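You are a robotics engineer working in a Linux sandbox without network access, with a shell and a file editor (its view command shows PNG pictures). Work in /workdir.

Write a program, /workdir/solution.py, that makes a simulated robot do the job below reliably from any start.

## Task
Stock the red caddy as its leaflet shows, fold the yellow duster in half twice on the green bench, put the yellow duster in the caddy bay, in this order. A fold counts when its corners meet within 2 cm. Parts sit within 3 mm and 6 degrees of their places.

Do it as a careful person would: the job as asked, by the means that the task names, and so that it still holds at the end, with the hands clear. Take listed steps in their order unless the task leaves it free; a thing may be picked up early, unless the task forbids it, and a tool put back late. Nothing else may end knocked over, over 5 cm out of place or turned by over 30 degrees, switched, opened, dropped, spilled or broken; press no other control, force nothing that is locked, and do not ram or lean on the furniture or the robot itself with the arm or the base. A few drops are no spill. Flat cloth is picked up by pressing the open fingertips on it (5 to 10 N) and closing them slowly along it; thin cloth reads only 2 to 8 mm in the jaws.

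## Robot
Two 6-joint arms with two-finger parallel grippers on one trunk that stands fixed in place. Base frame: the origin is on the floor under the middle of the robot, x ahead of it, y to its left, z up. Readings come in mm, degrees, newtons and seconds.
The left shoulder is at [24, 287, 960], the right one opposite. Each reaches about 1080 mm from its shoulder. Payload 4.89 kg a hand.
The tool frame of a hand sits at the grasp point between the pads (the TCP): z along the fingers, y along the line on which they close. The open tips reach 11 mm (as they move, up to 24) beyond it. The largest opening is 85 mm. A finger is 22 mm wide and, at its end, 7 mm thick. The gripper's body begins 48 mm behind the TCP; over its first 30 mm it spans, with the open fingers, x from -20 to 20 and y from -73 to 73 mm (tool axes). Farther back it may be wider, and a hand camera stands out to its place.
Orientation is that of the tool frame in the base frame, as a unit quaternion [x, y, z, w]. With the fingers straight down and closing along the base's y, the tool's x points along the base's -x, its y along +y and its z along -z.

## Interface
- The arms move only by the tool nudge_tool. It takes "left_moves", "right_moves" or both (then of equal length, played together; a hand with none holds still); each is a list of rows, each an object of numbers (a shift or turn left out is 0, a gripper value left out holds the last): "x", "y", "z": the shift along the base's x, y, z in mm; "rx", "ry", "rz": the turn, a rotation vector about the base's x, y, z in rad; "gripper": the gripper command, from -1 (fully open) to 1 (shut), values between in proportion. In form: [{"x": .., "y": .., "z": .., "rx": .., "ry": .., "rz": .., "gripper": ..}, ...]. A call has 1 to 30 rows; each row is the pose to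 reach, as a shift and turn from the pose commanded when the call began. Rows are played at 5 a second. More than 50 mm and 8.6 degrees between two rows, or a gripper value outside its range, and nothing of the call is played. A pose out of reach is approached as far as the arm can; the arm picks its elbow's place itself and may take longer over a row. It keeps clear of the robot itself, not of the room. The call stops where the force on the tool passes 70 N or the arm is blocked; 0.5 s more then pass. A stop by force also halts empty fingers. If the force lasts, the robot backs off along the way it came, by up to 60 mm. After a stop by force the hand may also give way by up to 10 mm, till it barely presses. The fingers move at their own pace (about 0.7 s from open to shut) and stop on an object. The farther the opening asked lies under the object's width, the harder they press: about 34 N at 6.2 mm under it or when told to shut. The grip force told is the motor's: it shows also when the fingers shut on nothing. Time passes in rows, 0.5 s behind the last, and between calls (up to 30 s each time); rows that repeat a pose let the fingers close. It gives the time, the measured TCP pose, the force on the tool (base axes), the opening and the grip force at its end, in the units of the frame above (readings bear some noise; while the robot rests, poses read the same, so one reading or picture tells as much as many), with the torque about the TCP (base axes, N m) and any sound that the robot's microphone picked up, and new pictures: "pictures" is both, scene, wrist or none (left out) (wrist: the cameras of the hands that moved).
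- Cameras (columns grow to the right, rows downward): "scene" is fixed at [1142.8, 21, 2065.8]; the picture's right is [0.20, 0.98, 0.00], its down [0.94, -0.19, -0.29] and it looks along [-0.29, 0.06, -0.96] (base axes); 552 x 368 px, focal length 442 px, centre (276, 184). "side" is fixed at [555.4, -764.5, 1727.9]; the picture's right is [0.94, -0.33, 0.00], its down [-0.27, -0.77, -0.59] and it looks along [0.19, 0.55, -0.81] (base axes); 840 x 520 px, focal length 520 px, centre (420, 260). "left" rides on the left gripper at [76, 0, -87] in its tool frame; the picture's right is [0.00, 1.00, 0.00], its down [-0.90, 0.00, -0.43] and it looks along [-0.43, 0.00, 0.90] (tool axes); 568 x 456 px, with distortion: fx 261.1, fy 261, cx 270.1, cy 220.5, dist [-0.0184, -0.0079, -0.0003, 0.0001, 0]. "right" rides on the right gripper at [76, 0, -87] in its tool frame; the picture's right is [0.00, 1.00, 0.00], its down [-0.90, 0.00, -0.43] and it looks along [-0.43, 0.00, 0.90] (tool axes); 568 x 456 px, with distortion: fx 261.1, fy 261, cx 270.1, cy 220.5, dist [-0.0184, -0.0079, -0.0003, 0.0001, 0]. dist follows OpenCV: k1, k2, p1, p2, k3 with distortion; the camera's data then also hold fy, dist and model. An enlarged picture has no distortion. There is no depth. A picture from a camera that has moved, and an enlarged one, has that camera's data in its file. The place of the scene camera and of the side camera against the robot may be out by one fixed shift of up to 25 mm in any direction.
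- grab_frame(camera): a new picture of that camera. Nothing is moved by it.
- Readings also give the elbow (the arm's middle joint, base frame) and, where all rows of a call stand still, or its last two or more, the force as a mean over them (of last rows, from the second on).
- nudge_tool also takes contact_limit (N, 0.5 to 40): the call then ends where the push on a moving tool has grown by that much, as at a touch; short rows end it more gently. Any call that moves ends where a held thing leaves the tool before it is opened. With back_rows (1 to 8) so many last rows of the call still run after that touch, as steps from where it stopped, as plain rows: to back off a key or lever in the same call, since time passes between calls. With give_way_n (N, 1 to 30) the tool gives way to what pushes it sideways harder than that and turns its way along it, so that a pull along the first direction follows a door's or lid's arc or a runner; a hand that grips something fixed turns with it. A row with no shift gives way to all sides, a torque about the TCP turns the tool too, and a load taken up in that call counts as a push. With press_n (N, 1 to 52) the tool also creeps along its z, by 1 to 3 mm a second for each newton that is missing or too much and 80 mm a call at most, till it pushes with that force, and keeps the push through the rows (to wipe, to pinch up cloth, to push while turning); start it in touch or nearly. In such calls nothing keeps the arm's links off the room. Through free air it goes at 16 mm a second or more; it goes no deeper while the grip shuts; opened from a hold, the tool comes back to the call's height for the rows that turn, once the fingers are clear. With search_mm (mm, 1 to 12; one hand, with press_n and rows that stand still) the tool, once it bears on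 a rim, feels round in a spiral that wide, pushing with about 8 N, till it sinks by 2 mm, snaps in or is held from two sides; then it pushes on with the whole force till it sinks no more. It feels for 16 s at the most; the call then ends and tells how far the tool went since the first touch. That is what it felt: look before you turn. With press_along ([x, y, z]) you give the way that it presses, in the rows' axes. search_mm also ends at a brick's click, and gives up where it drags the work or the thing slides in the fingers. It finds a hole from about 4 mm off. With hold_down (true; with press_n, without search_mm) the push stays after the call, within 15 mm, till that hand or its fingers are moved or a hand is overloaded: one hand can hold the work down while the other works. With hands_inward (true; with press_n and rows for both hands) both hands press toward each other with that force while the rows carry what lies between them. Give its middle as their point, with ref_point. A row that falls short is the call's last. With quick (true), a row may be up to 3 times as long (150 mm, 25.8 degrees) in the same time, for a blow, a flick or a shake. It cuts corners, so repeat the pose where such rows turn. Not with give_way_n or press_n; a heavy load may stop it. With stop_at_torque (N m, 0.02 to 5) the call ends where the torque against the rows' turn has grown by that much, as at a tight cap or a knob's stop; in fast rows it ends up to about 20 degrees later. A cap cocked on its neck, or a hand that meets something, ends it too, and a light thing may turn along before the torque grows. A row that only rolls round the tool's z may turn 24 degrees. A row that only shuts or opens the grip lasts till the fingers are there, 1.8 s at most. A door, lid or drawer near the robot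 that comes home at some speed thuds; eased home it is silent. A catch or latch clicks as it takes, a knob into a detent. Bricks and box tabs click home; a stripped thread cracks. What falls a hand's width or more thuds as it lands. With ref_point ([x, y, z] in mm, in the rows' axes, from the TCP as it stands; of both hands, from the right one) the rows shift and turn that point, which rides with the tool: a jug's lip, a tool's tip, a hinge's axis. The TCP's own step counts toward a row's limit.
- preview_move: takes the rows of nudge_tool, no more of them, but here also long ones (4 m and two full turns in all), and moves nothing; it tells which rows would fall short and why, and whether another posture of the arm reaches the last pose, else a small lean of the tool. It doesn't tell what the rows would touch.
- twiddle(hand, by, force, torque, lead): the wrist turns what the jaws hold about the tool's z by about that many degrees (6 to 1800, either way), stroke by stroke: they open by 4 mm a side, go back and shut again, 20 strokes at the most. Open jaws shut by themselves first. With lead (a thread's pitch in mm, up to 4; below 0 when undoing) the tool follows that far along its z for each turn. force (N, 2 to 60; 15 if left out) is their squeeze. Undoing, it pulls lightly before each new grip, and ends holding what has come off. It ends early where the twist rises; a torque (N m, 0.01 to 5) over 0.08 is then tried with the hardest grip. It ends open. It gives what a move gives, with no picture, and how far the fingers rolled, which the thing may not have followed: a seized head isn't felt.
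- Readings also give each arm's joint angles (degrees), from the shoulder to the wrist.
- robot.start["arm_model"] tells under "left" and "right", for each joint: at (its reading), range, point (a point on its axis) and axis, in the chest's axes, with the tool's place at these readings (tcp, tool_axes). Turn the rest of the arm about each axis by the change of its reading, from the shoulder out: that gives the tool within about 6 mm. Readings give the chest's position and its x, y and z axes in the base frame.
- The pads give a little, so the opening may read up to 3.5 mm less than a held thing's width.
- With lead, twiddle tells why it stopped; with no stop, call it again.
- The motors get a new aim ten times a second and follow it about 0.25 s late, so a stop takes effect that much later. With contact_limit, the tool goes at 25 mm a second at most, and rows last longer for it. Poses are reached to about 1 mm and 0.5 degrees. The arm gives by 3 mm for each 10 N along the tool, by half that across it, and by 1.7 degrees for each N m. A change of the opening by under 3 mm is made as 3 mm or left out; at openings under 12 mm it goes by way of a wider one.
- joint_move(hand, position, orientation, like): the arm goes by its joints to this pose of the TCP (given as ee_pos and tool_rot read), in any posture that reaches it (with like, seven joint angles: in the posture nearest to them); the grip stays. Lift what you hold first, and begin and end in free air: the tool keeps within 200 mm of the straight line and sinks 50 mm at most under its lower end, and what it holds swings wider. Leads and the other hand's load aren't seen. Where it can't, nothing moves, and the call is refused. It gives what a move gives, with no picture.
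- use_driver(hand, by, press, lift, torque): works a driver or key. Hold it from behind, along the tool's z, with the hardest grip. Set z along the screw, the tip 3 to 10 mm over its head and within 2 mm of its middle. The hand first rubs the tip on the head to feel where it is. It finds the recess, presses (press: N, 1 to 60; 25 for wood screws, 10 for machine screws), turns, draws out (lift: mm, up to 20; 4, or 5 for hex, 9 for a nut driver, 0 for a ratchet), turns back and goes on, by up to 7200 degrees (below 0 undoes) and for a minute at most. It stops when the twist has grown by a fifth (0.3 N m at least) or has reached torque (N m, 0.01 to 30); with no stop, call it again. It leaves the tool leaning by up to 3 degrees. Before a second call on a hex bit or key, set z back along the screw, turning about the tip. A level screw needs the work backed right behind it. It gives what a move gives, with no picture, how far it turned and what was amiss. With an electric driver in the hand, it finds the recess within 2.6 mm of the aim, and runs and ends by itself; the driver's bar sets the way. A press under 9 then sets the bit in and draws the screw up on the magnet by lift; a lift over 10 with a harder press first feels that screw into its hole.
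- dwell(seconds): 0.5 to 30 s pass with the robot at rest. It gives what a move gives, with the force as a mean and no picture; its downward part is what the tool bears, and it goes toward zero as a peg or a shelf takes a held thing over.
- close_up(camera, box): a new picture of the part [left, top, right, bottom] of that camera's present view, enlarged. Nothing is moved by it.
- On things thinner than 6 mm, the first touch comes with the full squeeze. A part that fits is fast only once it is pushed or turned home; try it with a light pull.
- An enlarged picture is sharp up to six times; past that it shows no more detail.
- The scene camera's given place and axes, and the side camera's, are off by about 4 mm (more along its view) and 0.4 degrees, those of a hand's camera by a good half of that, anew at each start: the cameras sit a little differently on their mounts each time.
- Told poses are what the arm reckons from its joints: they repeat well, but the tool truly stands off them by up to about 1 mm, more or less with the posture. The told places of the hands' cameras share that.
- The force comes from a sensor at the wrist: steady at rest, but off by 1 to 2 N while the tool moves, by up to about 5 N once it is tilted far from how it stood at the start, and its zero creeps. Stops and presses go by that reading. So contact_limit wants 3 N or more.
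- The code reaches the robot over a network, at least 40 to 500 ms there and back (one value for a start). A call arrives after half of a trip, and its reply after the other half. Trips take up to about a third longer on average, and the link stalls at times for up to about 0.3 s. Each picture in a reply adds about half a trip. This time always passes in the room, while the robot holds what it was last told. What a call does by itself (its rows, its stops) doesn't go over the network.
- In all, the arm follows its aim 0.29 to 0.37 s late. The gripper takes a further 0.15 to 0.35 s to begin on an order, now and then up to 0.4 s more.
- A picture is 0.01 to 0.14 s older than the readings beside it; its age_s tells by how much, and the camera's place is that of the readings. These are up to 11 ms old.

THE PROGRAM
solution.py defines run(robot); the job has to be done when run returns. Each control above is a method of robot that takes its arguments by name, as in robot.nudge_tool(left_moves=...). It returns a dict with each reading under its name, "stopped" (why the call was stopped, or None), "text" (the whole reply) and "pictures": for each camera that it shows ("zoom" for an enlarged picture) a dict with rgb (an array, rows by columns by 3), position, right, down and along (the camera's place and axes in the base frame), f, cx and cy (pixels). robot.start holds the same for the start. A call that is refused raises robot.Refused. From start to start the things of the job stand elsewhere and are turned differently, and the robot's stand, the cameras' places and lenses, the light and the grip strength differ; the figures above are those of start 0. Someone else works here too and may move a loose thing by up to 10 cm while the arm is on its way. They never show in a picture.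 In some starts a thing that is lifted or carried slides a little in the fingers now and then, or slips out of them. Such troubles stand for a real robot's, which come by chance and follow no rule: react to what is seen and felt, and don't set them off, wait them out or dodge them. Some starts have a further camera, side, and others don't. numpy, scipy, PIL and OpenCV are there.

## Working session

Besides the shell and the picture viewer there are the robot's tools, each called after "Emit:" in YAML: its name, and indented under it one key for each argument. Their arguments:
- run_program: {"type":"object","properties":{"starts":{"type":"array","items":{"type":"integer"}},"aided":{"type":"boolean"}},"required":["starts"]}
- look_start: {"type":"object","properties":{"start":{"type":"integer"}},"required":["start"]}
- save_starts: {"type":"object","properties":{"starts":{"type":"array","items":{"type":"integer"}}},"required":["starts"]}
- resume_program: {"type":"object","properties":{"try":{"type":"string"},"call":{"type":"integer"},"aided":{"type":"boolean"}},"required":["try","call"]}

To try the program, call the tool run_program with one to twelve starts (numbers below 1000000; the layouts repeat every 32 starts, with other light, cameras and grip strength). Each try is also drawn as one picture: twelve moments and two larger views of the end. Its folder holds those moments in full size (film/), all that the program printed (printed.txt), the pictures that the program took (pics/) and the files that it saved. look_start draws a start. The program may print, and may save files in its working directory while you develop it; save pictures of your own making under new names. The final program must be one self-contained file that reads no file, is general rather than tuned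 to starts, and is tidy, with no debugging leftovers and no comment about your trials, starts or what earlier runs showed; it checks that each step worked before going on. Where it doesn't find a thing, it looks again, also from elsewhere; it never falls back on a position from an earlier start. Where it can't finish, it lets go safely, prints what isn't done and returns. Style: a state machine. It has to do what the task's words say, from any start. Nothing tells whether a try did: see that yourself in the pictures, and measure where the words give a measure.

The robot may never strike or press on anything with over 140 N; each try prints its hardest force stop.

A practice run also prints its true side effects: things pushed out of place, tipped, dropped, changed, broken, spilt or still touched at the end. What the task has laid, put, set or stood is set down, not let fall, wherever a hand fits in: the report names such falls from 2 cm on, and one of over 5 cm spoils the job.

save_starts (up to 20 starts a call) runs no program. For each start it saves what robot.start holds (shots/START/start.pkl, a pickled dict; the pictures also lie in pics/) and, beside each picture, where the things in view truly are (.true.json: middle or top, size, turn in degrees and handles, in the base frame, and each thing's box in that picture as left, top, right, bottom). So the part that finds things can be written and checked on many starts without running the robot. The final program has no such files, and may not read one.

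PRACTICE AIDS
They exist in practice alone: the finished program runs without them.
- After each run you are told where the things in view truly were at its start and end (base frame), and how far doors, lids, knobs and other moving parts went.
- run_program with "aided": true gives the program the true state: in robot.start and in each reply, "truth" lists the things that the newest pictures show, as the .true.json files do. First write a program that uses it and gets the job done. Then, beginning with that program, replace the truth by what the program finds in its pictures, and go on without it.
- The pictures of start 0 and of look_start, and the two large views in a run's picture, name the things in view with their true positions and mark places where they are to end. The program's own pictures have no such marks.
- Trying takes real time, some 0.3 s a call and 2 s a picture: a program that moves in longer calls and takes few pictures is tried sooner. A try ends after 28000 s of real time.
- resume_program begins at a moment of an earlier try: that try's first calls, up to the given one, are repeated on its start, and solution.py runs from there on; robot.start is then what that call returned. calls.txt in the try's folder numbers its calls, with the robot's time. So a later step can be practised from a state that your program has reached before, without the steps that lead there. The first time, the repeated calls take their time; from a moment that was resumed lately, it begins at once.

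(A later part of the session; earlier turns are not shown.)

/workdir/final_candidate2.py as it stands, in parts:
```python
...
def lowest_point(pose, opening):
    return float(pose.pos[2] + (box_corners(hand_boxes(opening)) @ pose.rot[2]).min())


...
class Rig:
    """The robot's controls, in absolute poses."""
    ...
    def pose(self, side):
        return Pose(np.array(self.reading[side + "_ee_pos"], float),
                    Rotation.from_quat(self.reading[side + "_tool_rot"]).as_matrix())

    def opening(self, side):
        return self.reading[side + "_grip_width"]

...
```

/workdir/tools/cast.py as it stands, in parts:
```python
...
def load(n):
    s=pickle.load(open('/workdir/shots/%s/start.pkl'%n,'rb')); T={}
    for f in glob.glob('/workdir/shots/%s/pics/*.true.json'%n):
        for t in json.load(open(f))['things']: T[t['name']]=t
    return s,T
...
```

Emit:
run_program:
  starts: [3012,3013,3014,3015,3016,3017,3018,3019,3020,3021]

```text
start 3012: the program ran to its end; ended at 499 s after 211 calls; force stops 0; side effects: none; picture: runs/086_start3012/film.png
truly, at the start (base frame, mm): oil dropper middle [673.0, -289.0, 791.0], turned 71.0 degrees; thread locker middle [796.0, -369.0, 775.0], turned -170.0 degrees; grease pot middle [704.0, -138.0, 767.0], turned -17.0 degrees; sealant stick middle [854.0, 1.0, 777.0], turned 85.0 degrees; leak tester middle [703.0, 3.0, 787.0], turned -143.0 degrees; graphite puffer middle [725.0, -66.0, 778.0], turned 83.0 degrees; yellow duster middle [851.0, 280.0, 742.0], its own corners [[742.0, 446.0, 741.0], [676.0, 196.0, 741.0], [954.0, 98.0, 741.0], [1031.0, 384.0, 741.0]], 94% lying open; green bench top [996.0, 110.0, 740.0], turned -90.0 degrees; caddy bay top [873.0,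 -190.0, 744.0], turned -90.0 degrees; red caddy middle [906.0, -190.0, 753.0], turned -90.0 degrees
truly, at the end (base frame, mm): oil dropper middle [1015.0, -66.0, 795.0], turned -73.0 degrees; thread locker middle [1015.0, -111.0, 779.0], turned -116.0 degrees; grease pot middle [1015.0, -161.0, 771.0], turned 7.0 degrees; sealant stick middle [1014.0, -213.0, 781.0], turned 117.0 degrees; leak tester middle [1016.0, -262.0, 791.0], turned 138.0 degrees; graphite puffer middle [1016.0, -315.0, 782.0], turned -36.0 degrees; yellow duster middle [861.0, -179.0, 748.0], its own corners [[792.0, -109.0, 746.0], [791.0, -105.0, 752.0], [790.0, -111.0, 753.0], [790.0, -110.0, 745.0]], 26% lying open; green bench top [996.0, 110.0, 740.0], turned -90.0 degrees; caddy bay top [873.0, -190.0, 744.0], turned -90.0 degrees
The job is done.

start 3013: the program ran to its end; ended at 558 s after 221 calls; force stops 0; side effects: none; picture: runs/086_start3013/film.png
truly, at the start (base frame, mm): oil dropper middle [749.0, -392.0, 791.0], turned -178.0 degrees; thread locker middle [720.0, 49.0, 775.0], turned 45.0 degrees; grease pot middle [648.0, -108.0, 767.0], turned 66.0 degrees; sealant stick middle [665.0, -302.0, 777.0], turned 109.0 degrees; leak tester middle [657.0, 36.0, 787.0], turned -143.0 degrees; graphite puffer middle [830.0, 49.0, 778.0], turned 88.0 degrees; yellow duster middle [832.0, 316.0, 742.0], its own corners [[655.0, 407.0, 741.0], [721.0, 157.0, 741.0], [1011.0, 209.0, 741.0], [937.0, 495.0, 741.0]], 94% lying open; green bench top [946.0, 160.0, 740.0], turned -90.0 degrees; caddy bay top [823.0, -140.0, 744.0], turned -90.0 degrees; red caddy middle [856.0, -140.0, 753.0], turned -90.0 degrees
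truly, at the end (base frame, mm): oil dropper middle [965.0, -17.0, 795.0], turned 46.0 degrees; thread locker middle [965.0, -61.0, 779.0], turned -35.0 degrees; grease pot middle [965.0, -111.0, 771.0], turned -78.0 degrees; sealant stick middle [965.0, -163.0, 781.0], turned 13.0 degrees; leak tester middle [965.0, -214.0, 791.0], turned 72.0 degrees; graphite puffer middle [964.0, -267.0, 782.0], turned 120.0 degrees; yellow duster middle [813.0, -143.0, 748.0], its own corners [[743.0, -73.0, 746.0], [744.0, -69.0, 751.0], [744.0, -73.0, 753.0], [742.0, -74.0, 745.0]], 27% lying open; green bench top [946.0, 160.0, 740.0], turned -90.0 degrees; caddy bay top [823.0, -140.0, 744.0], turned -90.0 degrees
The job is done.

start 3014: the program ran to its end; ended at 538 s after 211 calls; force stops 0; side effects: none; picture: runs/086_start3014/film.png
truly, at the start (base frame, mm): oil dropper middle [774.0, -410.0, 791.0], turned 138.0 degrees; thread locker middle [624.0, -311.0, 775.0], turned -6.0 degrees; grease pot middle [644.0, -390.0, 767.0], turned -153.0 degrees; sealant stick middle [649.0, -188.0, 777.0], turned -80.0 degrees; leak tester middle [663.0, -128.0, 787.0], turned -118.0 degrees; graphite puffer middle [645.0, -11.0, 778.0], turned 109.0 degrees; yellow duster middle [830.0, 257.0, 742.0], its own corners [[687.0, 395.0, 741.0], [678.0, 136.0, 741.0], [970.0, 103.0, 741.0], [983.0, 398.0, 741.0]], 94% lying open; green bench top [946.0, 110.0, 740.0], turned -90.0 degrees; caddy bay top [823.0, -190.0, 744.0], turned -90.0 degrees
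truly, at the end (base frame, mm): oil dropper middle [966.0, -66.0, 795.0], turned 2.0 degrees; thread locker middle [965.0, -111.0, 779.0], turned -111.0 degrees; grease pot middle [965.0, -160.0, 771.0], turned 87.0 degrees; sealant stick middle [966.0, -213.0, 781.0], turned -35.0 degrees; leak tester middle [964.0, -263.0, 791.0], turned 106.0 degrees; graphite puffer middle [965.0, -316.0, 782.0], turned -19.0 degrees; yellow duster middle [812.0, -195.0, 748.0], its own corners [[740.0, -129.0, 746.0], [744.0, -118.0, 748.0], [743.0, -124.0, 751.0], [742.0, -127.0, 745.0]], 27% lying open; green bench top [946.0, 110.0, 740.0], turned -90.0 degrees; caddy bay top [823.0, -190.0, 744.0], turned -90.0 degrees
The job is done.

start 3015: the program ran to its end; ended at 578 s after 219 calls; force stops 0; side effects: none; picture: runs/086_start3015/film.png
truly, at the start (base frame, mm): oil dropper middle [682.0, -394.0, 791.0], turned 53.0 degrees; thread locker middle [803.0, -400.0, 775.0], turned -12.0 degrees; grease pot middle [644.0, -156.0, 767.0], turned -156.0 degrees; sealant stick middle [668.0, -246.0, 777.0], turned -62.0 degrees; leak tester middle [710.0, 5.0, 787.0], turned -36.0 degrees; graphite puffer middle [632.0, -39.0, 778.0], turned 117.0 degrees; yellow duster middle [828.0, 277.0, 742.0], its own corners [[671.0, 399.0, 741.0], [690.0, 140.0, 741.0], [984.0, 139.0, 741.0], [964.0, 434.0, 741.0]], 94% lying open; green bench top [946.0, 110.0, 740.0], turned -90.0 degrees; caddy bay top [823.0, -190.0, 744.0], turned -90.0 degrees
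truly, at the end (base frame, mm): oil dropper middle [966.0, -65.0, 795.0], turned -84.0 degrees; thread locker middle [965.0, -111.0, 779.0], turned -108.0 degrees; grease pot middle [965.0, -161.0, 771.0], turned 60.0 degrees; sealant stick middle [965.0, -212.0, 781.0], turned -158.0 degrees; leak tester middle [965.0, -263.0, 791.0], turned -157.0 degrees; graphite puffer middle [965.0, -316.0, 782.0], turned -11.0 degrees; yellow duster middle [812.0, -191.0, 747.0], its own corners [[741.0, -120.0, 747.0], [744.0, -118.0, 751.0], [743.0, -121.0, 753.0], [742.0, -120.0, 745.0]], 27% lying open; green bench top [946.0, 110.0, 740.0], turned -90.0 degrees; caddy bay top [823.0, -190.0, 744.0], turned -90.0 degrees
The job is done.

start 3016: the program ran to its end; ended at 665 s after 282 calls; force stops 0; side effects: none; picture: runs/086_start3016/film.png
truly, at the start (base frame, mm): oil dropper middle [656.0, -161.0, 791.0], turned 121.0 degrees; thread locker middle [698.0, -36.0, 775.0], turned 41.0 degrees; grease pot middle [687.0, -467.0, 767.0], turned -90.0 degrees; sealant stick middle [767.0, -35.0, 777.0], turned 159.0 degrees; leak tester middle [640.0, -67.0, 787.0], turned -16.0 degrees; graphite puffer middle [661.0, -322.0, 778.0], turned 147.0 degrees; yellow duster middle [822.0, 217.0, 742.0], its own corners [[636.0, 288.0, 741.0], [729.0, 46.0, 741.0], [1011.0, 130.0, 741.0], [907.0, 407.0, 741.0]], 94% lying open; green bench top [946.0, 60.0, 740.0], turned -90.0 degrees; caddy bay top [823.0, -240.0, 744.0], turned -90.0 degrees; red caddy middle [856.0, -240.0, 753.0], turned -90.0 degrees
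truly, at the end (base frame, mm): oil dropper middle [965.0, -116.0, 795.0], turned -39.0 degrees; thread locker middle [966.0, -160.0, 779.0], turned -63.0 degrees; grease pot middle [965.0, -210.0, 771.0], turned 158.0 degrees; sealant stick middle [965.0, -263.0, 781.0], turned -153.0 degrees; leak tester middle [965.0, -312.0, 791.0], turned -161.0 degrees; graphite puffer middle [965.0, -364.0, 782.0], turned 51.0 degrees; yellow duster middle [758.0, -57.0, 756.0], its own corners [[677.0, 41.0, 741.0], [661.0, -78.0, 754.0], [908.0, 47.0, 754.0], [696.0, -65.0, 780.0]], 33% lying open; green bench top [946.0, 60.0, 740.0], turned -90.0 degrees; caddy bay top [823.0, -240.0, 744.0], turned -90.0 degrees
ALIGN: the fingertips did not come down on the duster
MEASURE_DUSTER: the duster is not where it was left
SEARCH_DUSTER: the duster does not lie flat and square
SEARCH_DUSTER: the duster does not lie flat and square
SEARCH_DUSTER: the duster does not lie flat and square
SEARCH_DUSTER: the duster does not lie flat and square
The job is done.

start 3017: the program ran to its end; ended at 515 s after 221 calls; force stops 0; side effects: none; picture: runs/086_start3017/film.png
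truly, at the start (base frame, mm): oil dropper middle [663.0, -163.0, 791.0], turned -117.0 degrees; thread locker middle [701.0, 5.0, 775.0], turned -47.0 degrees; grease pot middle [683.0, -392.0, 767.0], turned 40.0 degrees; sealant stick middle [630.0, -218.0, 777.0], turned 84.0 degrees; leak tester middle [667.0, -97.0, 787.0], turned -88.0 degrees; graphite puffer middle [864.0, 41.0, 778.0], turned -63.0 degrees; yellow duster middle [856.0, 213.0, 742.0], its own corners [[704.0, 341.0, 741.0], [713.0, 82.0, 741.0], [1007.0, 69.0, 741.0], [998.0, 365.0, 741.0]], 93% lying open; green bench top [946.0, 110.0, 740.0], turned -90.0 degrees; caddy bay top [823.0, -190.0, 744.0], turned -90.0 degrees; red caddy middle [856.0, -190.0, 753.0], turned -90.0 degrees
truly, at the end (base frame, mm): oil dropper middle [965.0, -67.0, 795.0], turned -125.0 degrees; thread locker middle [966.0, -111.0, 779.0], turned -151.0 degrees; grease pot middle [965.0, -162.0, 771.0], turned -80.0 degrees; sealant stick middle [965.0, -213.0, 781.0], turned -20.0 degrees; leak tester middle [966.0, -263.0, 791.0], turned 137.0 degrees; graphite puffer middle [965.0, -316.0, 782.0], turned -31.0 degrees; yellow duster middle [813.0, -192.0, 748.0], its own corners [[743.0, -121.0, 747.0], [744.0, -118.0, 751.0], [743.0, -120.0, 753.0], [744.0, -122.0, 745.0]], 27% lying open; green bench top [946.0, 110.0, 740.0], turned -90.0 degrees; caddy bay top [823.0, -190.0, 744.0], turned -90.0 degrees
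The job is done.

start 3018: the program ran to its end; ended at 571 s after 219 calls; force stops 0; side effects: none; picture: runs/086_start3018/film.png
truly, at the start (base frame, mm): oil dropper middle [650.0, -168.0, 791.0], turned -102.0 degrees; thread locker middle [719.0, 102.0, 775.0], turned 103.0 degrees; grease pot middle [650.0, -72.0, 767.0], turned -100.0 degrees; sealant stick middle [773.0, -341.0, 777.0], turned -165.0 degrees; leak tester middle [641.0, 123.0, 787.0], turned -80.0 degrees; graphite puffer middle [811.0, 146.0, 778.0], turned 82.0 degrees; yellow duster middle [804.0, 351.0, 742.0], its own corners [[620.0, 426.0, 741.0], [708.0, 182.0, 741.0], [992.0, 260.0, 741.0], [893.0, 539.0, 741.0]], 94% lying open; green bench top [946.0, 210.0, 740.0], turned -90.0 degrees; caddy bay top [823.0, -90.0, 744.0], turned -90.0 degrees
truly, at the end (base frame, mm): oil dropper middle [965.0, 33.0, 795.0], turned 106.0 degrees; thread locker middle [965.0, -11.0, 779.0], turned 103.0 degrees; grease pot middle [965.0, -61.0, 771.0], turned 115.0 degrees; sealant stick middle [965.0, -113.0, 781.0], turned 107.0 degrees; leak tester middle [965.0, -162.0, 791.0], turned -71.0 degrees; graphite puffer middle [964.0, -215.0, 782.0], turned 106.0 degrees; yellow duster middle [811.0, -93.0, 748.0], its own corners [[740.0, -26.0, 746.0], [741.0, -20.0, 752.0], [741.0, -25.0, 753.0], [741.0, -25.0, 745.0]], 27% lying open; green bench top [946.0, 210.0, 740.0], turned -90.0 degrees; caddy bay top [823.0, -90.0, 744.0], turned -90.0 degrees
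The job is done.

start 3019: the program ran to its end; ended at 549 s after 223 calls; force stops 0; side effects: none; picture: runs/086_start3019/film.png
truly, at the start (base frame, mm): oil dropper middle [605.0, -408.0, 791.0], turned -19.0 degrees; thread locker middle [670.0, -238.0, 775.0], turned 4.0 degrees; grease pot middle [655.0, -124.0, 767.0], turned -74.0 degrees; sealant stick middle [821.0, -413.0, 777.0], turned -82.0 degrees; leak tester middle [856.0, 55.0, 787.0], turned -13.0 degrees; graphite puffer middle [638.0, -3.0, 778.0], turned 104.0 degrees; yellow duster middle [805.0, 256.0, 742.0], its own corners [[627.0, 345.0, 741.0], [696.0, 95.0, 741.0], [985.0, 151.0, 741.0], [908.0, 437.0, 741.0]], 94% lying open; green bench top [946.0, 110.0, 740.0], turned -90.0 degrees; caddy bay top [823.0, -190.0, 744.0], turned -90.0 degrees; red caddy middle [856.0, -190.0, 753.0], turned -90.0 degrees
truly, at the end (base frame, mm): oil dropper middle [965.0, -67.0, 795.0], turned -146.0 degrees; thread locker middle [965.0, -111.0, 779.0], turned -109.0 degrees; grease pot middle [965.0, -162.0, 771.0], turned 142.0 degrees; sealant stick middle [965.0, -214.0, 781.0], turned -154.0 degrees; leak tester middle [965.0, -263.0, 791.0], turned 3.0 degrees; graphite puffer middle [964.0, -316.0, 782.0], turned -24.0 degrees; yellow duster middle [811.0, -192.0, 748.0], its own corners [[741.0, -121.0, 747.0], [742.0, -119.0, 751.0], [741.0, -121.0, 752.0], [742.0, -121.0, 745.0]], 26% lying open; green bench top [946.0, 110.0, 740.0], turned -90.0 degrees; caddy bay top [823.0, -190.0, 744.0], turned -90.0 degrees
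The job is done.

start 3020: the program ran to its end; ended at 498 s after 213 calls; force stops 0; side effects: none; picture: runs/086_start3020/film.png
truly, at the start (base frame, mm): oil dropper middle [723.0, -447.0, 791.0], turned 35.0 degrees; thread locker middle [789.0, -9.0, 775.0], turned -115.0 degrees; grease pot middle [666.0, -167.0, 767.0], turned 101.0 degrees; sealant stick middle [668.0, -265.0, 777.0], turned 166.0 degrees; leak tester middle [809.0, 53.0, 787.0], turned 88.0 degrees; graphite puffer middle [659.0, -91.0, 778.0], turned 161.0 degrees; yellow duster middle [810.0, 206.0, 742.0], its own corners [[652.0, 326.0, 741.0], [673.0, 69.0, 741.0], [966.0, 69.0, 741.0], [945.0, 364.0, 741.0]], 93% lying open; green bench top [946.0, 110.0, 740.0], turned -90.0 degrees; caddy bay top [823.0, -190.0, 744.0], turned -90.0 degrees; red caddy middle [856.0, -190.0, 753.0], turned -90.0 degrees
truly, at the end (base frame, mm): oil dropper middle [964.0, -67.0, 795.0], turned -93.0 degrees; thread locker middle [964.0, -111.0, 779.0], turned -71.0 degrees; grease pot middle [966.0, -160.0, 771.0], turned -11.0 degrees; sealant stick middle [964.0, -213.0, 781.0], turned 70.0 degrees; leak tester middle [965.0, -263.0, 791.0], turned 103.0 degrees; graphite puffer middle [965.0, -316.0, 782.0], turned 42.0 degrees; yellow duster middle [812.0, -191.0, 748.0], its own corners [[737.0, -125.0, 746.0], [744.0, -118.0, 749.0], [741.0, -123.0, 752.0], [740.0, -124.0, 745.0]], 27% lying open; green bench top [946.0, 110.0, 740.0], turned -90.0 degrees; caddy bay top [823.0, -190.0, 744.0], turned -90.0 degrees
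The job is done.

start 3021: the program ran to its end; ended at 627 s after 235 calls; force stops 0; side effects: none; picture: runs/086_start3021/film.png
truly, at the start (base frame, mm): oil dropper middle [657.0, -283.0, 791.0], turned -70.0 degrees; thread locker middle [637.0, 39.0, 775.0], turned 67.0 degrees; grease pot middle [649.0, -44.0, 767.0], turned -12.0 degrees; sealant stick middle [734.0, -420.0, 777.0], turned -27.0 degrees; leak tester middle [727.0, 25.0, 787.0], turned 44.0 degrees; graphite puffer middle [621.0, 144.0, 778.0], turned -22.0 degrees; yellow duster middle [802.0, 275.0, 742.0], its own corners [[630.0, 374.0, 741.0], [684.0, 121.0, 741.0], [975.0, 160.0, 741.0], [916.0, 449.0, 741.0]], 94% lying open; green bench top [946.0, 110.0, 740.0], turned -90.0 degrees; caddy bay top [823.0, -190.0, 744.0], turned -90.0 degrees; red caddy middle [856.0, -190.0, 753.0], turned -90.0 degrees
truly, at the end (base frame, mm): oil dropper middle [965.0, -65.0, 795.0], turned 106.0 degrees; thread locker middle [965.0, -111.0, 779.0], turned -53.0 degrees; grease pot middle [964.0, -161.0, 771.0], turned 167.0 degrees; sealant stick middle [965.0, -213.0, 781.0], turned -115.0 degrees; leak tester middle [965.0, -262.0, 791.0], turned 60.0 degrees; graphite puffer middle [965.0, -315.0, 782.0], turned -2.0 degrees; yellow duster middle [815.0, -192.0, 748.0], its own corners [[744.0, -120.0, 747.0], [745.0, -120.0, 751.0], [744.0, -125.0, 753.0], [744.0, -122.0, 745.0]], 27% lying open; green bench top [946.0, 110.0, 740.0], turned -90.0 degrees; caddy bay top [823.0, -190.0, 744.0], turned -90.0 degrees
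CARRY: stopped in row 12 (right hand): the held thing left the tool; the commanded pose is now the measured one
The job is done.
```

Emit:
run_program:
  starts: [3022,3023,3024,3025,3026,3027,3028,3029,3030,3031]

```text
start 3022: the program ran to its end; ended at 497 s after 217 calls; force stops 0; side effects: none; picture: runs/087_start3022/film.png
truly, at the start (base frame, mm): oil dropper middle [674.0, -344.0, 791.0], turned 83.0 degrees; thread locker middle [741.0, -107.0, 775.0], turned 18.0 degrees; grease pot middle [651.0, -148.0, 767.0], turned -54.0 degrees; sealant stick middle [650.0, -474.0, 777.0], turned 10.0 degrees; leak tester middle [644.0, -62.0, 787.0], turned 3.0 degrees; graphite puffer middle [658.0, -238.0, 778.0], turned -10.0 degrees; yellow duster middle [802.0, 143.0, 742.0], its own corners [[636.0, 252.0, 741.0], [675.0, -4.0, 741.0], [968.0, 18.0, 741.0], [926.0, 310.0, 741.0]], 94% lying open; green bench top [946.0, 10.0, 740.0], turned -90.0 degrees; caddy bay top [823.0, -290.0, 744.0], turned -90.0 degrees; red caddy middle [856.0, -290.0, 753.0], turned -90.0 degrees
truly, at the end (base frame, mm): oil dropper middle [966.0, -167.0, 795.0], turned -101.0 degrees; thread locker middle [965.0, -211.0, 779.0], turned -78.0 degrees; grease pot middle [964.0, -261.0, 771.0], turned -134.0 degrees; sealant stick middle [965.0, -312.0, 781.0], turned 146.0 degrees; leak tester middle [965.0, -363.0, 791.0], turned -141.0 degrees; graphite puffer middle [965.0, -414.0, 782.0], turned -121.0 degrees; yellow duster middle [812.0, -246.0, 748.0], its own corners [[741.0, -174.0, 746.0], [746.0, -173.0, 750.0], [745.0, -176.0, 752.0], [740.0, -175.0, 745.0]], 27% lying open; green bench top [946.0, 10.0, 740.0], turned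 -90.0 degrees; caddy bay top [823.0, -290.0, 744.0], turned -90.0 degrees
The job is done.

start 3023: the program ran to its end; ended at 714 s after 282 calls; force stops 0; side effects: none; picture: runs/087_start3023/film.png
truly, at the start (base frame, mm): oil dropper middle [788.0, -295.0, 791.0], turned -60.0 degrees; thread locker middle [680.0, -20.0, 775.0], turned 92.0 degrees; grease pot middle [658.0, -105.0, 767.0], turned -87.0 degrees; sealant stick middle [648.0, -222.0, 777.0], turned 81.0 degrees; leak tester middle [798.0, 153.0, 787.0], turned -89.0 degrees; graphite puffer middle [658.0, -291.0, 778.0], turned 92.0 degrees; yellow duster middle [818.0, 354.0, 742.0], its own corners [[657.0, 470.0, 741.0], [685.0, 213.0, 741.0], [979.0, 221.0, 741.0], [949.0, 516.0, 741.0]], 93% lying open; green bench top [946.0, 210.0, 740.0], turned -90.0 degrees; caddy bay top [823.0, -90.0, 744.0], turned -90.0 degrees
truly, at the end (base frame, mm): oil dropper middle [966.0, 34.0, 795.0], turned 161.0 degrees; thread locker middle [964.0, -12.0, 779.0], turned -12.0 degrees; grease pot middle [965.0, -60.0, 771.0], turned 104.0 degrees; sealant stick middle [965.0, -113.0, 781.0], turned -23.0 degrees; leak tester middle [964.0, -164.0, 791.0], turned -82.0 degrees; graphite puffer middle [965.0, -216.0, 782.0], turned -26.0 degrees; yellow duster middle [811.0, -92.0, 748.0], its own corners [[733.0, -27.0, 746.0], [742.0, -19.0, 749.0], [739.0, -27.0, 753.0], [738.0, -25.0, 745.0]], 28% lying open; green bench top [946.0, 210.0, 740.0], turned -90.0 degrees; caddy bay top [823.0, -90.0, 744.0], turned -90.0 degrees
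CARRY: stopped in row 14 (right hand): the held thing left the tool; the commanded pose is now the measured one
CARRY: stopped in row 12 (right hand): the held thing left the tool; the commanded pose is now the measured one
CARRY: stopped in row 10 (right hand): the held thing left the tool; the commanded pose is now the measured one
The job is done.

start 3024: the program ran to its end; ended at 570 s after 225 calls; force stops 0; side effects: none; picture: runs/087_start3024/film.png
truly, at the start (base frame, mm): oil dropper middle [689.0, -380.0, 791.0], turned 33.0 degrees; thread locker middle [646.0, -37.0, 775.0], turned 175.0 degrees; grease pot middle [661.0, -140.0, 767.0], turned -97.0 degrees; sealant stick middle [677.0, -275.0, 777.0], turned -100.0 degrees; leak tester middle [663.0, 86.0, 787.0], turned -172.0 degrees; graphite puffer middle [733.0, 65.0, 778.0], turned 60.0 degrees; yellow duster middle [798.0, 338.0, 742.0], its own corners [[618.0, 421.0, 741.0], [694.0, 174.0, 741.0], [981.0, 238.0, 741.0], [896.0, 522.0, 741.0]], 94% lying open; green bench top [946.0, 160.0, 740.0], turned -90.0 degrees; caddy bay top [823.0, -140.0, 744.0], turned -90.0 degrees; red caddy middle [856.0, -140.0, 753.0], turned -90.0 degrees
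truly, at the end (base frame, mm): oil dropper middle [965.0, -16.0, 795.0], turned -104.0 degrees; thread locker middle [965.0, -61.0, 779.0], turned 47.0 degrees; grease pot middle [964.0, -111.0, 771.0], turned 118.0 degrees; sealant stick middle [964.0, -162.0, 781.0], turned 164.0 degrees; leak tester middle [965.0, -212.0, 791.0], turned -164.0 degrees; graphite puffer middle [965.0, -264.0, 782.0], turned 92.0 degrees; yellow duster middle [811.0, -143.0, 748.0], its own corners [[737.0, -75.0, 746.0], [744.0, -69.0, 749.0], [743.0, -71.0, 750.0], [739.0, -74.0, 745.0]], 26% lying open; green bench top [946.0, 160.0, 740.0], turned -90.0 degrees; caddy bay top [823.0, -140.0, 744.0], turned -90.0 degrees
The job is done.

start 3025: the program ran to its end; ended at 607 s after 217 calls; force stops 0; side effects: none; picture: runs/087_start3025/film.png
truly, at the start (base frame, mm): oil dropper middle [659.0, -267.0, 791.0], turned -29.0 degrees; thread locker middle [608.0, -193.0, 775.0], turned -134.0 degrees; grease pot middle [644.0, -132.0, 767.0], turned -1.0 degrees; sealant stick middle [655.0, -336.0, 777.0], turned -49.0 degrees; leak tester middle [630.0, 60.0, 787.0], turned -11.0 degrees; graphite puffer middle [741.0, 56.0, 778.0], turned -137.0 degrees; yellow duster middle [770.0, 298.0, 742.0], its own corners [[616.0, 424.0, 741.0], [628.0, 166.0, 741.0], [922.0, 156.0, 741.0], [911.0, 451.0, 741.0]], 94% lying open; green bench top [946.0, 160.0, 740.0], turned -90.0 degrees; caddy bay top [823.0, -140.0, 744.0], turned -90.0 degrees; red caddy middle [856.0, -140.0, 753.0], turned -90.0 degrees
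truly, at the end (base frame, mm): oil dropper middle [966.0, -16.0, 795.0], turned 171.0 degrees; thread locker middle [965.0, -61.0, 779.0], turned 89.0 degrees; grease pot middle [966.0, -110.0, 771.0], turned -145.0 degrees; sealant stick middle [965.0, -163.0, 781.0], turned -137.0 degrees; leak tester middle [965.0, -213.0, 791.0], turned -163.0 degrees; graphite puffer middle [965.0, -267.0, 782.0], turned -105.0 degrees; yellow duster middle [814.0, -142.0, 747.0], its own corners [[739.0, -72.0, 747.0], [747.0, -70.0, 750.0], [746.0, -74.0, 752.0], [741.0, -72.0, 745.0]], 27% lying open; green bench top [946.0, 160.0, 740.0], turned -90.0 degrees; caddy bay top [823.0, -140.0, 744.0], turned -90.0 degrees
The job is done.

start 3026: the program ran to its end; ended at 549 s after 214 calls; force stops 0; side effects: none; picture: runs/087_start3026/film.png
truly, at the start (base frame, mm): oil dropper middle [715.0, -417.0, 791.0], turned 84.0 degrees; thread locker middle [648.0, -13.0, 775.0], turned 138.0 degrees; grease pot middle [652.0, -202.0, 767.0], turned -77.0 degrees; sealant stick middle [779.0, -423.0, 777.0], turned 77.0 degrees; leak tester middle [816.0, 29.0, 787.0], turned -138.0 degrees; graphite puffer middle [636.0, -76.0, 778.0], turned -99.0 degrees; yellow duster middle [812.0, 276.0, 742.0], its own corners [[653.0, 395.0, 741.0], [676.0, 137.0, 741.0], [971.0, 141.0, 741.0], [946.0, 436.0, 741.0]], 94% lying open; green bench top [946.0, 110.0, 740.0], turned -90.0 degrees; caddy bay top [823.0, -190.0, 744.0], turned -90.0 degrees; red caddy middle [856.0, -190.0, 753.0], turned -90.0 degrees
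truly, at the end (base frame, mm): oil dropper middle [965.0, -66.0, 795.0], turned -52.0 degrees; thread locker middle [965.0, -112.0, 779.0], turned 9.0 degrees; grease pot middle [964.0, -161.0, 771.0], turned 147.0 degrees; sealant stick middle [965.0, -214.0, 781.0], turned -11.0 degrees; leak tester middle [965.0, -262.0, 791.0], turned -122.0 degrees; graphite puffer middle [964.0, -315.0, 782.0], turned 141.0 degrees; yellow duster middle [813.0, -192.0, 748.0], its own corners [[742.0, -120.0, 747.0], [745.0, -119.0, 751.0], [743.0, -123.0, 753.0], [742.0, -122.0, 745.0]], 27% lying open; green bench top [946.0, 110.0, 740.0], turned -90.0 degrees; caddy bay top [823.0, -190.0, 744.0], turned -90.0 degrees
The job is done.

start 3027: the program ran to its end; ended at 525 s after 216 calls; force stops 0; side effects: none; picture: runs/087_start3027/film.png
truly, at the start (base frame, mm): oil dropper middle [697.0, -193.0, 791.0], turned -112.0 degrees; thread locker middle [747.0, 105.0, 775.0], turned 57.0 degrees; grease pot middle [734.0, -391.0, 767.0], turned 100.0 degrees; sealant stick middle [698.0, -127.0, 777.0], turned 109.0 degrees; leak tester middle [857.0, 99.0, 787.0], turned 91.0 degrees; graphite puffer middle [727.0, -79.0, 778.0], turned 12.0 degrees; yellow duster middle [884.0, 300.0, 742.0], its own corners [[702.0, 380.0, 741.0], [783.0, 134.0, 741.0], [1069.0, 204.0, 741.0], [978.0, 486.0, 741.0]], 94% lying open; green bench top [996.0, 160.0, 740.0], turned -90.0 degrees; caddy bay top [873.0, -140.0, 744.0], turned -90.0 degrees
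truly, at the end (base frame, mm): oil dropper middle [1016.0, -17.0, 795.0], turned 120.0 degrees; thread locker middle [1016.0, -61.0, 779.0], turned 72.0 degrees; grease pot middle [1016.0, -111.0, 771.0], turned -20.0 degrees; sealant stick middle [1015.0, -163.0, 781.0], turned 141.0 degrees; leak tester middle [1015.0, -214.0, 791.0], turned 107.0 degrees; graphite puffer middle [1015.0, -266.0, 782.0], turned -107.0 degrees; yellow duster middle [862.0, -146.0, 748.0], its own corners [[790.0, -77.0, 746.0], [795.0, -72.0, 750.0], [795.0, -73.0, 752.0], [789.0, -79.0, 745.0]], 27% lying open; green bench top [996.0, 160.0, 740.0], turned -90.0 degrees; caddy bay top [873.0, -140.0, 744.0], turned -90.0 degrees
The job is done.

start 3028: the program ran to its end; ended at 514 s after 215 calls; force stops 0; side effects: none; picture: runs/087_start3028/film.png
truly, at the start (base frame, mm): oil dropper middle [678.0, -381.0, 791.0], turned 172.0 degrees; thread locker middle [740.0, -344.0, 775.0], turned -6.0 degrees; grease pot middle [653.0, -138.0, 767.0], turned -108.0 degrees; sealant stick middle [647.0, -225.0, 777.0], turned 154.0 degrees; leak tester middle [760.0, 67.0, 787.0], turned -20.0 degrees; graphite puffer middle [681.0, 4.0, 778.0], turned -5.0 degrees; yellow duster middle [859.0, 298.0, 742.0], its own corners [[696.0, 412.0, 741.0], [728.0, 155.0, 741.0], [1022.0, 168.0, 741.0], [988.0, 461.0, 741.0]], 94% lying open; green bench top [946.0, 160.0, 740.0], turned -90.0 degrees; caddy bay top [823.0, -140.0, 744.0], turned -90.0 degrees; red caddy middle [856.0, -140.0, 753.0], turned -90.0 degrees
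truly, at the end (base frame, mm): oil dropper middle [964.0, -17.0, 795.0], turned 36.0 degrees; thread locker middle [965.0, -61.0, 779.0], turned -103.0 degrees; grease pot middle [964.0, -111.0, 771.0], turned 108.0 degrees; sealant stick middle [965.0, -163.0, 781.0], turned 51.0 degrees; leak tester middle [964.0, -213.0, 791.0], turned -5.0 degrees; graphite puffer middle [965.0, -265.0, 782.0], turned -134.0 degrees; yellow duster middle [813.0, -141.0, 748.0], its own corners [[741.0, -73.0, 747.0], [742.0, -69.0, 751.0], [742.0, -71.0, 753.0], [741.0, -74.0, 745.0]], 27% lying open; green bench top [946.0, 160.0, 740.0], turned -90.0 degrees; caddy bay top [823.0, -140.0, 744.0], turned -90.0 degrees
The job is done.

start 3029: the program ran to its end; ended at 591 s after 218 calls; force stops 0; side effects: none; picture: runs/087_start3029/film.png
truly, at the start (base frame, mm): oil dropper middle [721.0, -518.0, 791.0], turned -170.0 degrees; thread locker middle [801.0, -98.0, 775.0], turned 139.0 degrees; grease pot middle [649.0, -299.0, 767.0], turned -77.0 degrees; sealant stick middle [788.0, -497.0, 777.0], turned -49.0 degrees; leak tester middle [683.0, -60.0, 787.0], turned 50.0 degrees; graphite puffer middle [644.0, -124.0, 778.0], turned 97.0 degrees; yellow duster middle [839.0, 143.0, 742.0], its own corners [[699.0, 284.0, 741.0], [685.0, 26.0, 741.0], [976.0, -13.0, 741.0], [994.0, 282.0, 741.0]], 93% lying open; green bench top [946.0, 10.0, 740.0], turned -90.0 degrees; caddy bay top [824.0, -290.0, 744.0], turned -90.0 degrees; red caddy middle [856.0, -290.0, 753.0], turned -90.0 degrees
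truly, at the end (base frame, mm): oil dropper middle [966.0, -167.0, 795.0], turned 6.0 degrees; thread locker middle [965.0, -210.0, 779.0], turned -174.0 degrees; grease pot middle [966.0, -260.0, 771.0], turned 154.0 degrees; sealant stick middle [965.0, -312.0, 781.0], turned -129.0 degrees; leak tester middle [966.0, -362.0, 791.0], turned -86.0 degrees; graphite puffer middle [966.0, -415.0, 782.0], turned -24.0 degrees; yellow duster middle [813.0, -245.0, 748.0], its own corners [[745.0, -172.0, 746.0], [742.0, -173.0, 751.0], [741.0, -177.0, 752.0], [744.0, -174.0, 745.0]], 27% lying open; green bench top [946.0, 10.0, 740.0], turned -90.0 degrees; caddy bay top [824.0, -290.0, 744.0], turned -90.0 degrees
The job is done.

start 3030: the program ran to its end; ended at 492 s after 204 calls; force stops 0; side effects: none; picture: runs/087_start3030/film.png
truly, at the start (base frame, mm): oil dropper middle [717.0, -338.0, 791.0], turned 61.0 degrees; thread locker middle [768.0, 7.0, 775.0], turned -81.0 degrees; grease pot middle [682.0, -171.0, 767.0], turned 178.0 degrees; sealant stick middle [715.0, -236.0, 777.0], turned -5.0 degrees; leak tester middle [823.0, 41.0, 787.0], turned -82.0 degrees; graphite puffer middle [662.0, -38.0, 778.0], turned 28.0 degrees; yellow duster middle [852.0, 242.0, 742.0], its own corners [[751.0, 413.0, 741.0], [674.0, 166.0, 741.0], [947.0, 56.0, 741.0], [1037.0, 338.0, 741.0]], 94% lying open; green bench top [996.0, 110.0, 740.0], turned -90.0 degrees; caddy bay top [873.0, -190.0, 744.0], turned -90.0 degrees
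truly, at the end (base frame, mm): oil dropper middle [1015.0, -67.0, 795.0], turned -75.0 degrees; thread locker middle [1015.0, -111.0, 779.0], turned -57.0 degrees; grease pot middle [1015.0, -161.0, 771.0], turned 87.0 degrees; sealant stick middle [1015.0, -213.0, 781.0], turned -117.0 degrees; leak tester middle [1016.0, -263.0, 791.0], turned -66.0 degrees; graphite puffer middle [1015.0, -316.0, 782.0], turned -107.0 degrees; yellow duster middle [863.0, -177.0, 747.0], its own corners [[788.0, -107.0, 747.0], [795.0, -103.0, 751.0], [796.0, -108.0, 753.0], [790.0, -107.0, 745.0]], 27% lying open; green bench top [996.0, 110.0, 740.0], turned -90.0 degrees; caddy bay top [873.0, -190.0, 744.0], turned -90.0 degrees
The job is done.

start 3031: the program ran to its end; ended at 680 s after 256 calls; force stops 0; side effects: none; picture: runs/087_start3031/film.png
truly, at the start (base frame, mm): oil dropper middle [650.0, -415.0, 791.0], turned -112.0 degrees; thread locker middle [639.0, -153.0, 775.0], turned -26.0 degrees; grease pot middle [749.0, -468.0, 767.0], turned 96.0 degrees; sealant stick middle [618.0, 36.0, 777.0], turned -19.0 degrees; leak tester middle [668.0, -84.0, 787.0], turned -83.0 degrees; graphite puffer middle [636.0, -317.0, 778.0], turned 119.0 degrees; yellow duster middle [788.0, 217.0, 742.0], its own corners [[647.0, 357.0, 741.0], [634.0, 98.0, 741.0], [926.0, 61.0, 741.0], [943.0, 356.0, 741.0]], 94% lying open; green bench top [946.0, 60.0, 740.0], turned -90.0 degrees; caddy bay top [823.0, -240.0, 744.0], turned -90.0 degrees
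truly, at the end (base frame, mm): oil dropper middle [966.0, -116.0, 795.0], turned 112.0 degrees; thread locker middle [965.0, -161.0, 779.0], turned 30.0 degrees; grease pot middle [966.0, -209.0, 771.0], turned -16.0 degrees; sealant stick middle [965.0, -263.0, 781.0], turned 68.0 degrees; leak tester middle [964.0, -312.0, 791.0], turned 76.0 degrees; graphite puffer middle [965.0, -365.0, 782.0], turned 22.0 degrees; yellow duster middle [813.0, -243.0, 747.0], its own corners [[741.0, -170.0, 747.0], [745.0, -169.0, 751.0], [745.0, -174.0, 753.0], [742.0, -172.0, 745.0]], 27% lying open; green bench top [946.0, 60.0, 740.0], turned -90.0 degrees; caddy bay top [823.0, -240.0, 744.0], turned -90.0 degrees
CARRY: stopped in row 5 (right hand): the held thing left the tool; the commanded pose is now the measured one
The job is done.
```

View /workdir/runs/086_start3016/film.png

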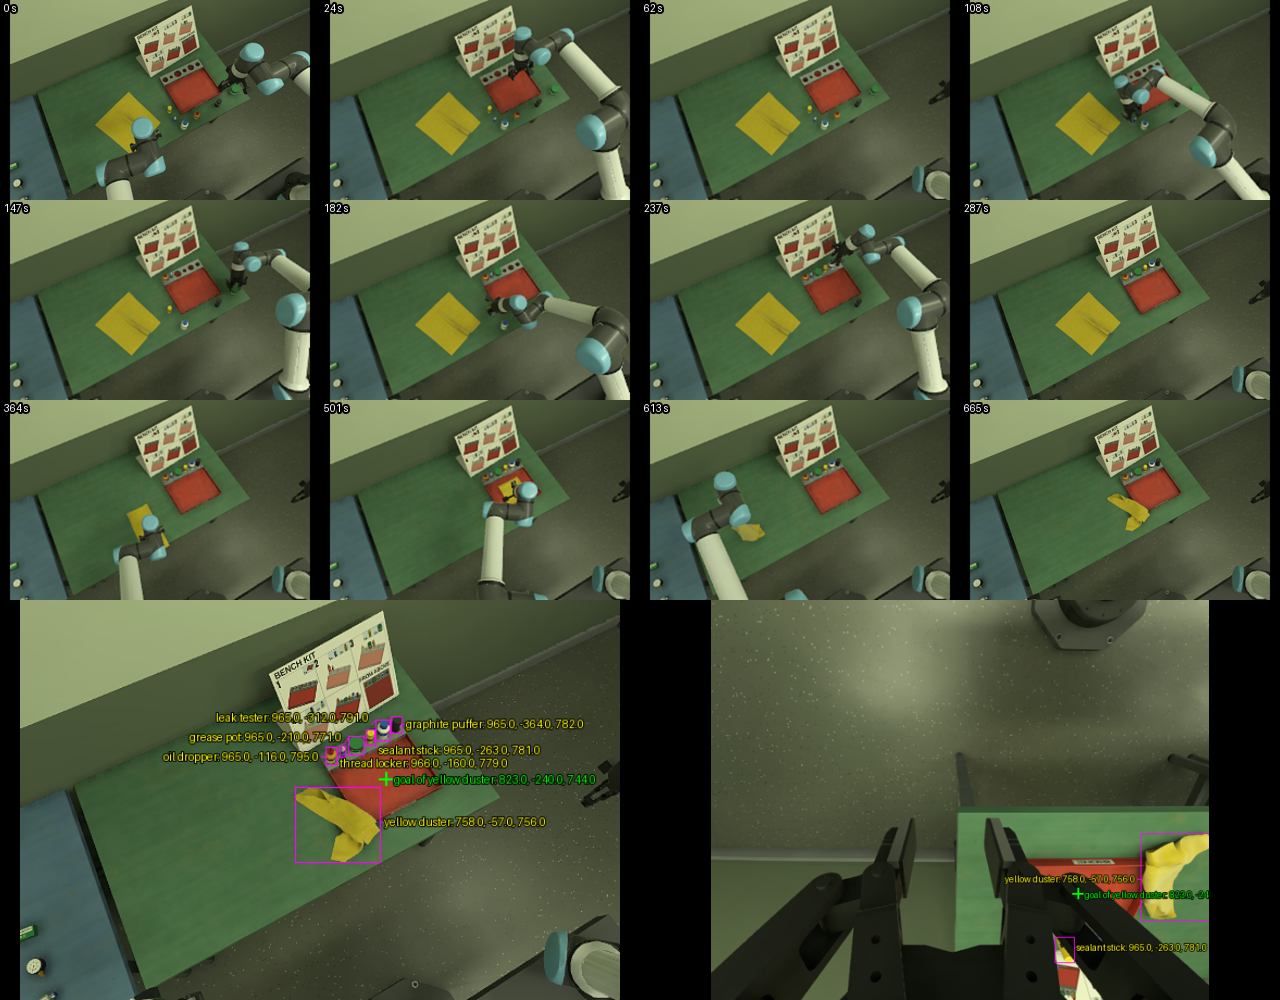

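```bash
cd /workdir; ls runs/086_start3016/pics | grep png | tr '\n' ' '; echo; sed -n '175,290p' runs/086_start3016/calls.txt | cut -c1-110 | awk '{printf "%s | ", $0} NR%3==0{print ""}'; cat tools/mont.py
```

```text
000_left.png 000_right.png 000_scene.png 000_side.png 002_scene.png 003_side.png 006_right.png 009_right.png 011_right.png 014_right.png 019_left.png 023_left.png 027_right.png 030_right.png 043_right.png 046_right.png 048_right.png 064_right.png 067_right.png 069_right.png 083_right.png 085_right.png 088_right.png 101_right.png 104_right.png 106_right.png 121_right.png 123_right.png 126_right.png 136_right.png 140_right.png 142_scene.png 143_side.png 145_left.png 147_left.png 148_right.png 160_left.png 161_right.png 163_left.png 164_right.png 171_left.png 181_left.png 189_left.png 191_left.png 199_left.png 211_left.png 219_left.png 227_left.png 243_left.png 256_left.png 258_left.png 260_left.png 271_left.png 273_left.png 275_left.png 277_left.png 279_scene.png 280_side.png 282_left.png 284_left.png 286_left.png 288_left.png 290_left.png 292_left.png 294_left.png 296_left.png 299_left.png 301_left.png 303_left.png 305_left.png 307_left.png 309_scene.png 310_side.png 312_left.png 314_scene.png 315_side.png 317_left.png 319_scene.png 320_side.png 322_left.png 
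175 426.6 s nudge_tool | 176 426.8 s grab_frame | 177 429.9 s nudge_tool | 
178 430.9 s nudge_tool | 179 433.1 s nudge_tool | 180 437.7 s nudge_tool | 
181 439.0 s nudge_tool | 182 440.0 s nudge_tool | 183 444.6 s nudge_tool | 
184 444.8 s grab_frame | 185 449.2 s nudge_tool | 186 450.2 s nudge_tool | 
187 452.4 s nudge_tool | 188 454.0 s nudge_tool | 189 455.4 s nudge_tool | 
190 459.3 s nudge_tool | 191 459.4 s grab_frame | 192 464.6 s nudge_tool | 
193 467.1 s nudge_tool | 194 468.9 s nudge_tool | 195 471.1 s nudge_tool | 
196 474.7 s nudge_tool | 197 481.6 s nudge_tool | 198 485.6 s nudge_tool | 
199 490.8 s nudge_tool | 200 493.0 s nudge_tool | 201 495.4 s nudge_tool | 
202 497.0 s nudge_tool | 203 500.8 s nudge_tool | 204 505.0 s nudge_tool | 
205 505.2 s grab_frame | 206 510.4 s nudge_tool | 207 511.6 s nudge_tool | 
208 513.8 s nudge_tool | 209 516.0 s nudge_tool | 210 517.2 s nudge_tool | 
211 518.4 s nudge_tool | 212 520.7 s nudge_tool | 213 522.9 s nudge_tool | 
214 525.1 s nudge_tool | 215 526.4 s nudge_tool | 216 530.4 s nudge_tool | 
217 530.6 s grab_frame | 218 532.7 s nudge_tool | 219 532.9 s grab_frame | 
220 534.9 s nudge_tool | 221 535.1 s grab_frame | 222 546.5 s nudge_tool | 
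223 547.6 s nudge_tool | 224 549.9 s nudge_tool | 225 552.1 s nudge_tool | 
226 554.3 s nudge_tool | 227 556.5 s nudge_tool | 228 559.5 s nudge_tool | 
229 561.3 s nudge_tool | 230 565.1 s nudge_tool | 231 565.3 s grab_frame | 
232 569.1 s nudge_tool | 233 569.3 s grab_frame | 234 572.0 s nudge_tool | 
235 572.1 s grab_frame | 236 576.0 s nudge_tool | 237 576.1 s grab_frame | 
238 581.6 s nudge_tool | 239 582.0 s grab_frame | 240 582.3 s grab_frame | 
241 586.1 s nudge_tool | 242 586.3 s grab_frame | 243 588.5 s nudge_tool | 
244 588.7 s grab_frame | 245 591.4 s nudge_tool | 246 591.5 s grab_frame | 
247 595.4 s nudge_tool | 248 595.6 s grab_frame | 249 600.0 s nudge_tool | 
250 600.2 s grab_frame | 251 602.4 s nudge_tool | 252 602.6 s grab_frame | 
253 605.1 s nudge_tool | 254 605.2 s grab_frame | 255 609.1 s nudge_tool | 
256 609.3 s grab_frame | 257 613.1 s nudge_tool | 258 613.3 s grab_frame | 
259 615.5 s nudge_tool | 260 615.7 s grab_frame | 261 618.3 s nudge_tool | 
262 618.5 s grab_frame | 263 622.4 s nudge_tool | 264 622.5 s grab_frame | 
265 627.0 s nudge_tool | 266 627.2 s grab_frame | 267 632.8 s nudge_tool | 
268 633.0 s grab_frame | 269 633.3 s grab_frame | 270 638.4 s nudge_tool | 
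271 638.5 s grab_frame | 272 643.6 s nudge_tool | 273 643.8 s grab_frame | 
274 644.1 s grab_frame | 275 649.1 s nudge_tool | 276 649.3 s grab_frame | 
277 654.4 s nudge_tool | 278 654.5 s grab_frame | 279 654.9 s grab_frame | 
280 659.9 s nudge_tool | 281 660.1 s grab_frame | 282 665.2 s nudge_tool | 
import cv2, numpy as np, sys
def mont(ims,cols):
    h=max(i.shape[0] for i in ims); w=max(i.shape[1] for i in ims)
    rows=(len(ims)+cols-1)//cols
    o=np.zeros((rows*h,cols*w,3),np.uint8)
    for k,i in enumerate(ims):
        o[k//cols*h:k//cols*h+i.shape[0],k%cols*w:k%cols*w+i.shape[1]]=i
    return o
if __name__=='__main__':
    out,cols,scale=sys.argv[1],int(sys.argv[2]),float(sys.argv[3])
    ims=[]
    for f in sys.argv[4:]:
        i=cv2.imread(f); i=cv2.resize(i,None,fx=scale,fy=scale,interpolation=cv2.INTER_AREA if scale<1 else cv2.INTER_CUBIC)
        cv2.putText(i,f.split('/')[-1][:-4],(4,14),0,0.45,(0,0,255),1); ims.append(i)
    cv2.imwrite(out,mont(ims,cols))
```

```bash
cd /workdir/runs/086_start3016/pics && python3 /workdir/tools/mont.py /tmp/m1.png 3 0.75 227_left.png 243_left.png 256_left.png 258_left.png 260_left.png 271_left.png 273_left.png 275_left.png 279_scene.png
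```

```text
(no output)
```

View /tmp/m1.png

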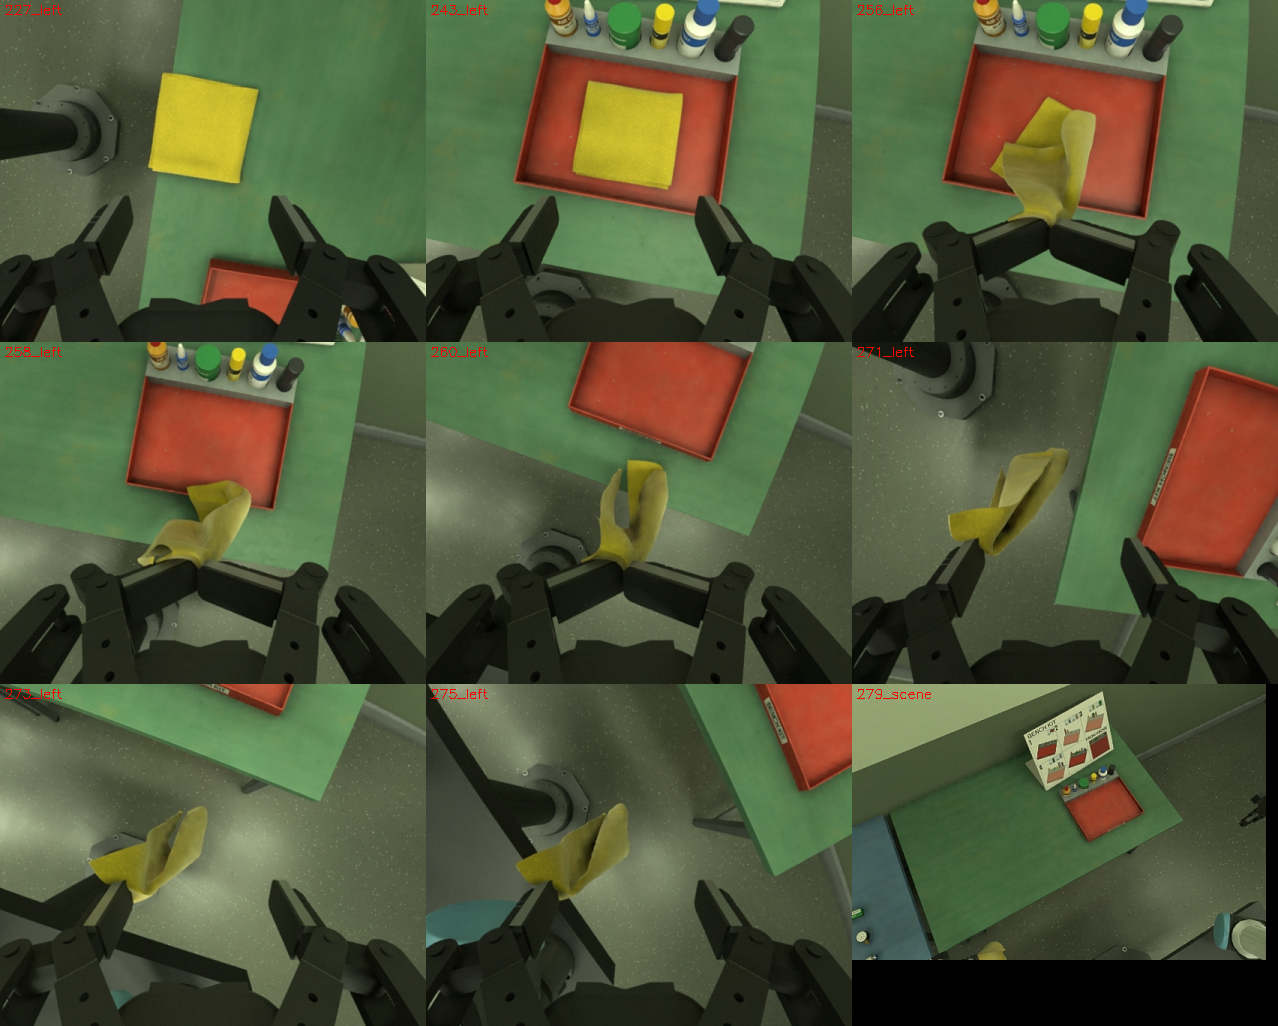

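```bash
cd /workdir && cat > exp/pk.py <<'EOF'


def run(robot):
    np.set_printoptions(precision=1, suppress=True)
    rig=Rig(robot)
    p=rig.pose('left'); print('pos',p.pos,'fingers',(100*p.rot[:,2]),'x',100*p.rot[:,0],'open',rig.opening('left'),'F',rig.reading['left_force'],'low',lowest_point(p,0)-740,'tip',p.pos+24*p.rot[:,2])
    r=robot.close_up(camera='left',box=[150,200,390,400])
    for t in r.get('truth') or []:
        if 'duster' in t['name']: print(t['own_corners'],t['top_z'])
    robot.close_up(camera='side',box=[440,200,680,400])
    robot.grab_frame(camera='side')
EOF
./mk exp/pk.py; python3 -c "
import json; d=json.load(open('runs/086_start3016/pics/143_side.json')); print(d)" | cut -c1-400
```

```text
{'position': [519.1, -860.4, 1600.7], 'right': [0.9367, -0.35, 0.0], 'down': [-0.2588, -0.6925, -0.6734], 'along': [0.2357, 0.6308, -0.7392], 'f': 562.2, 'cx': 420.0, 'cy': 260.0, 'age_s': 0.025}
```

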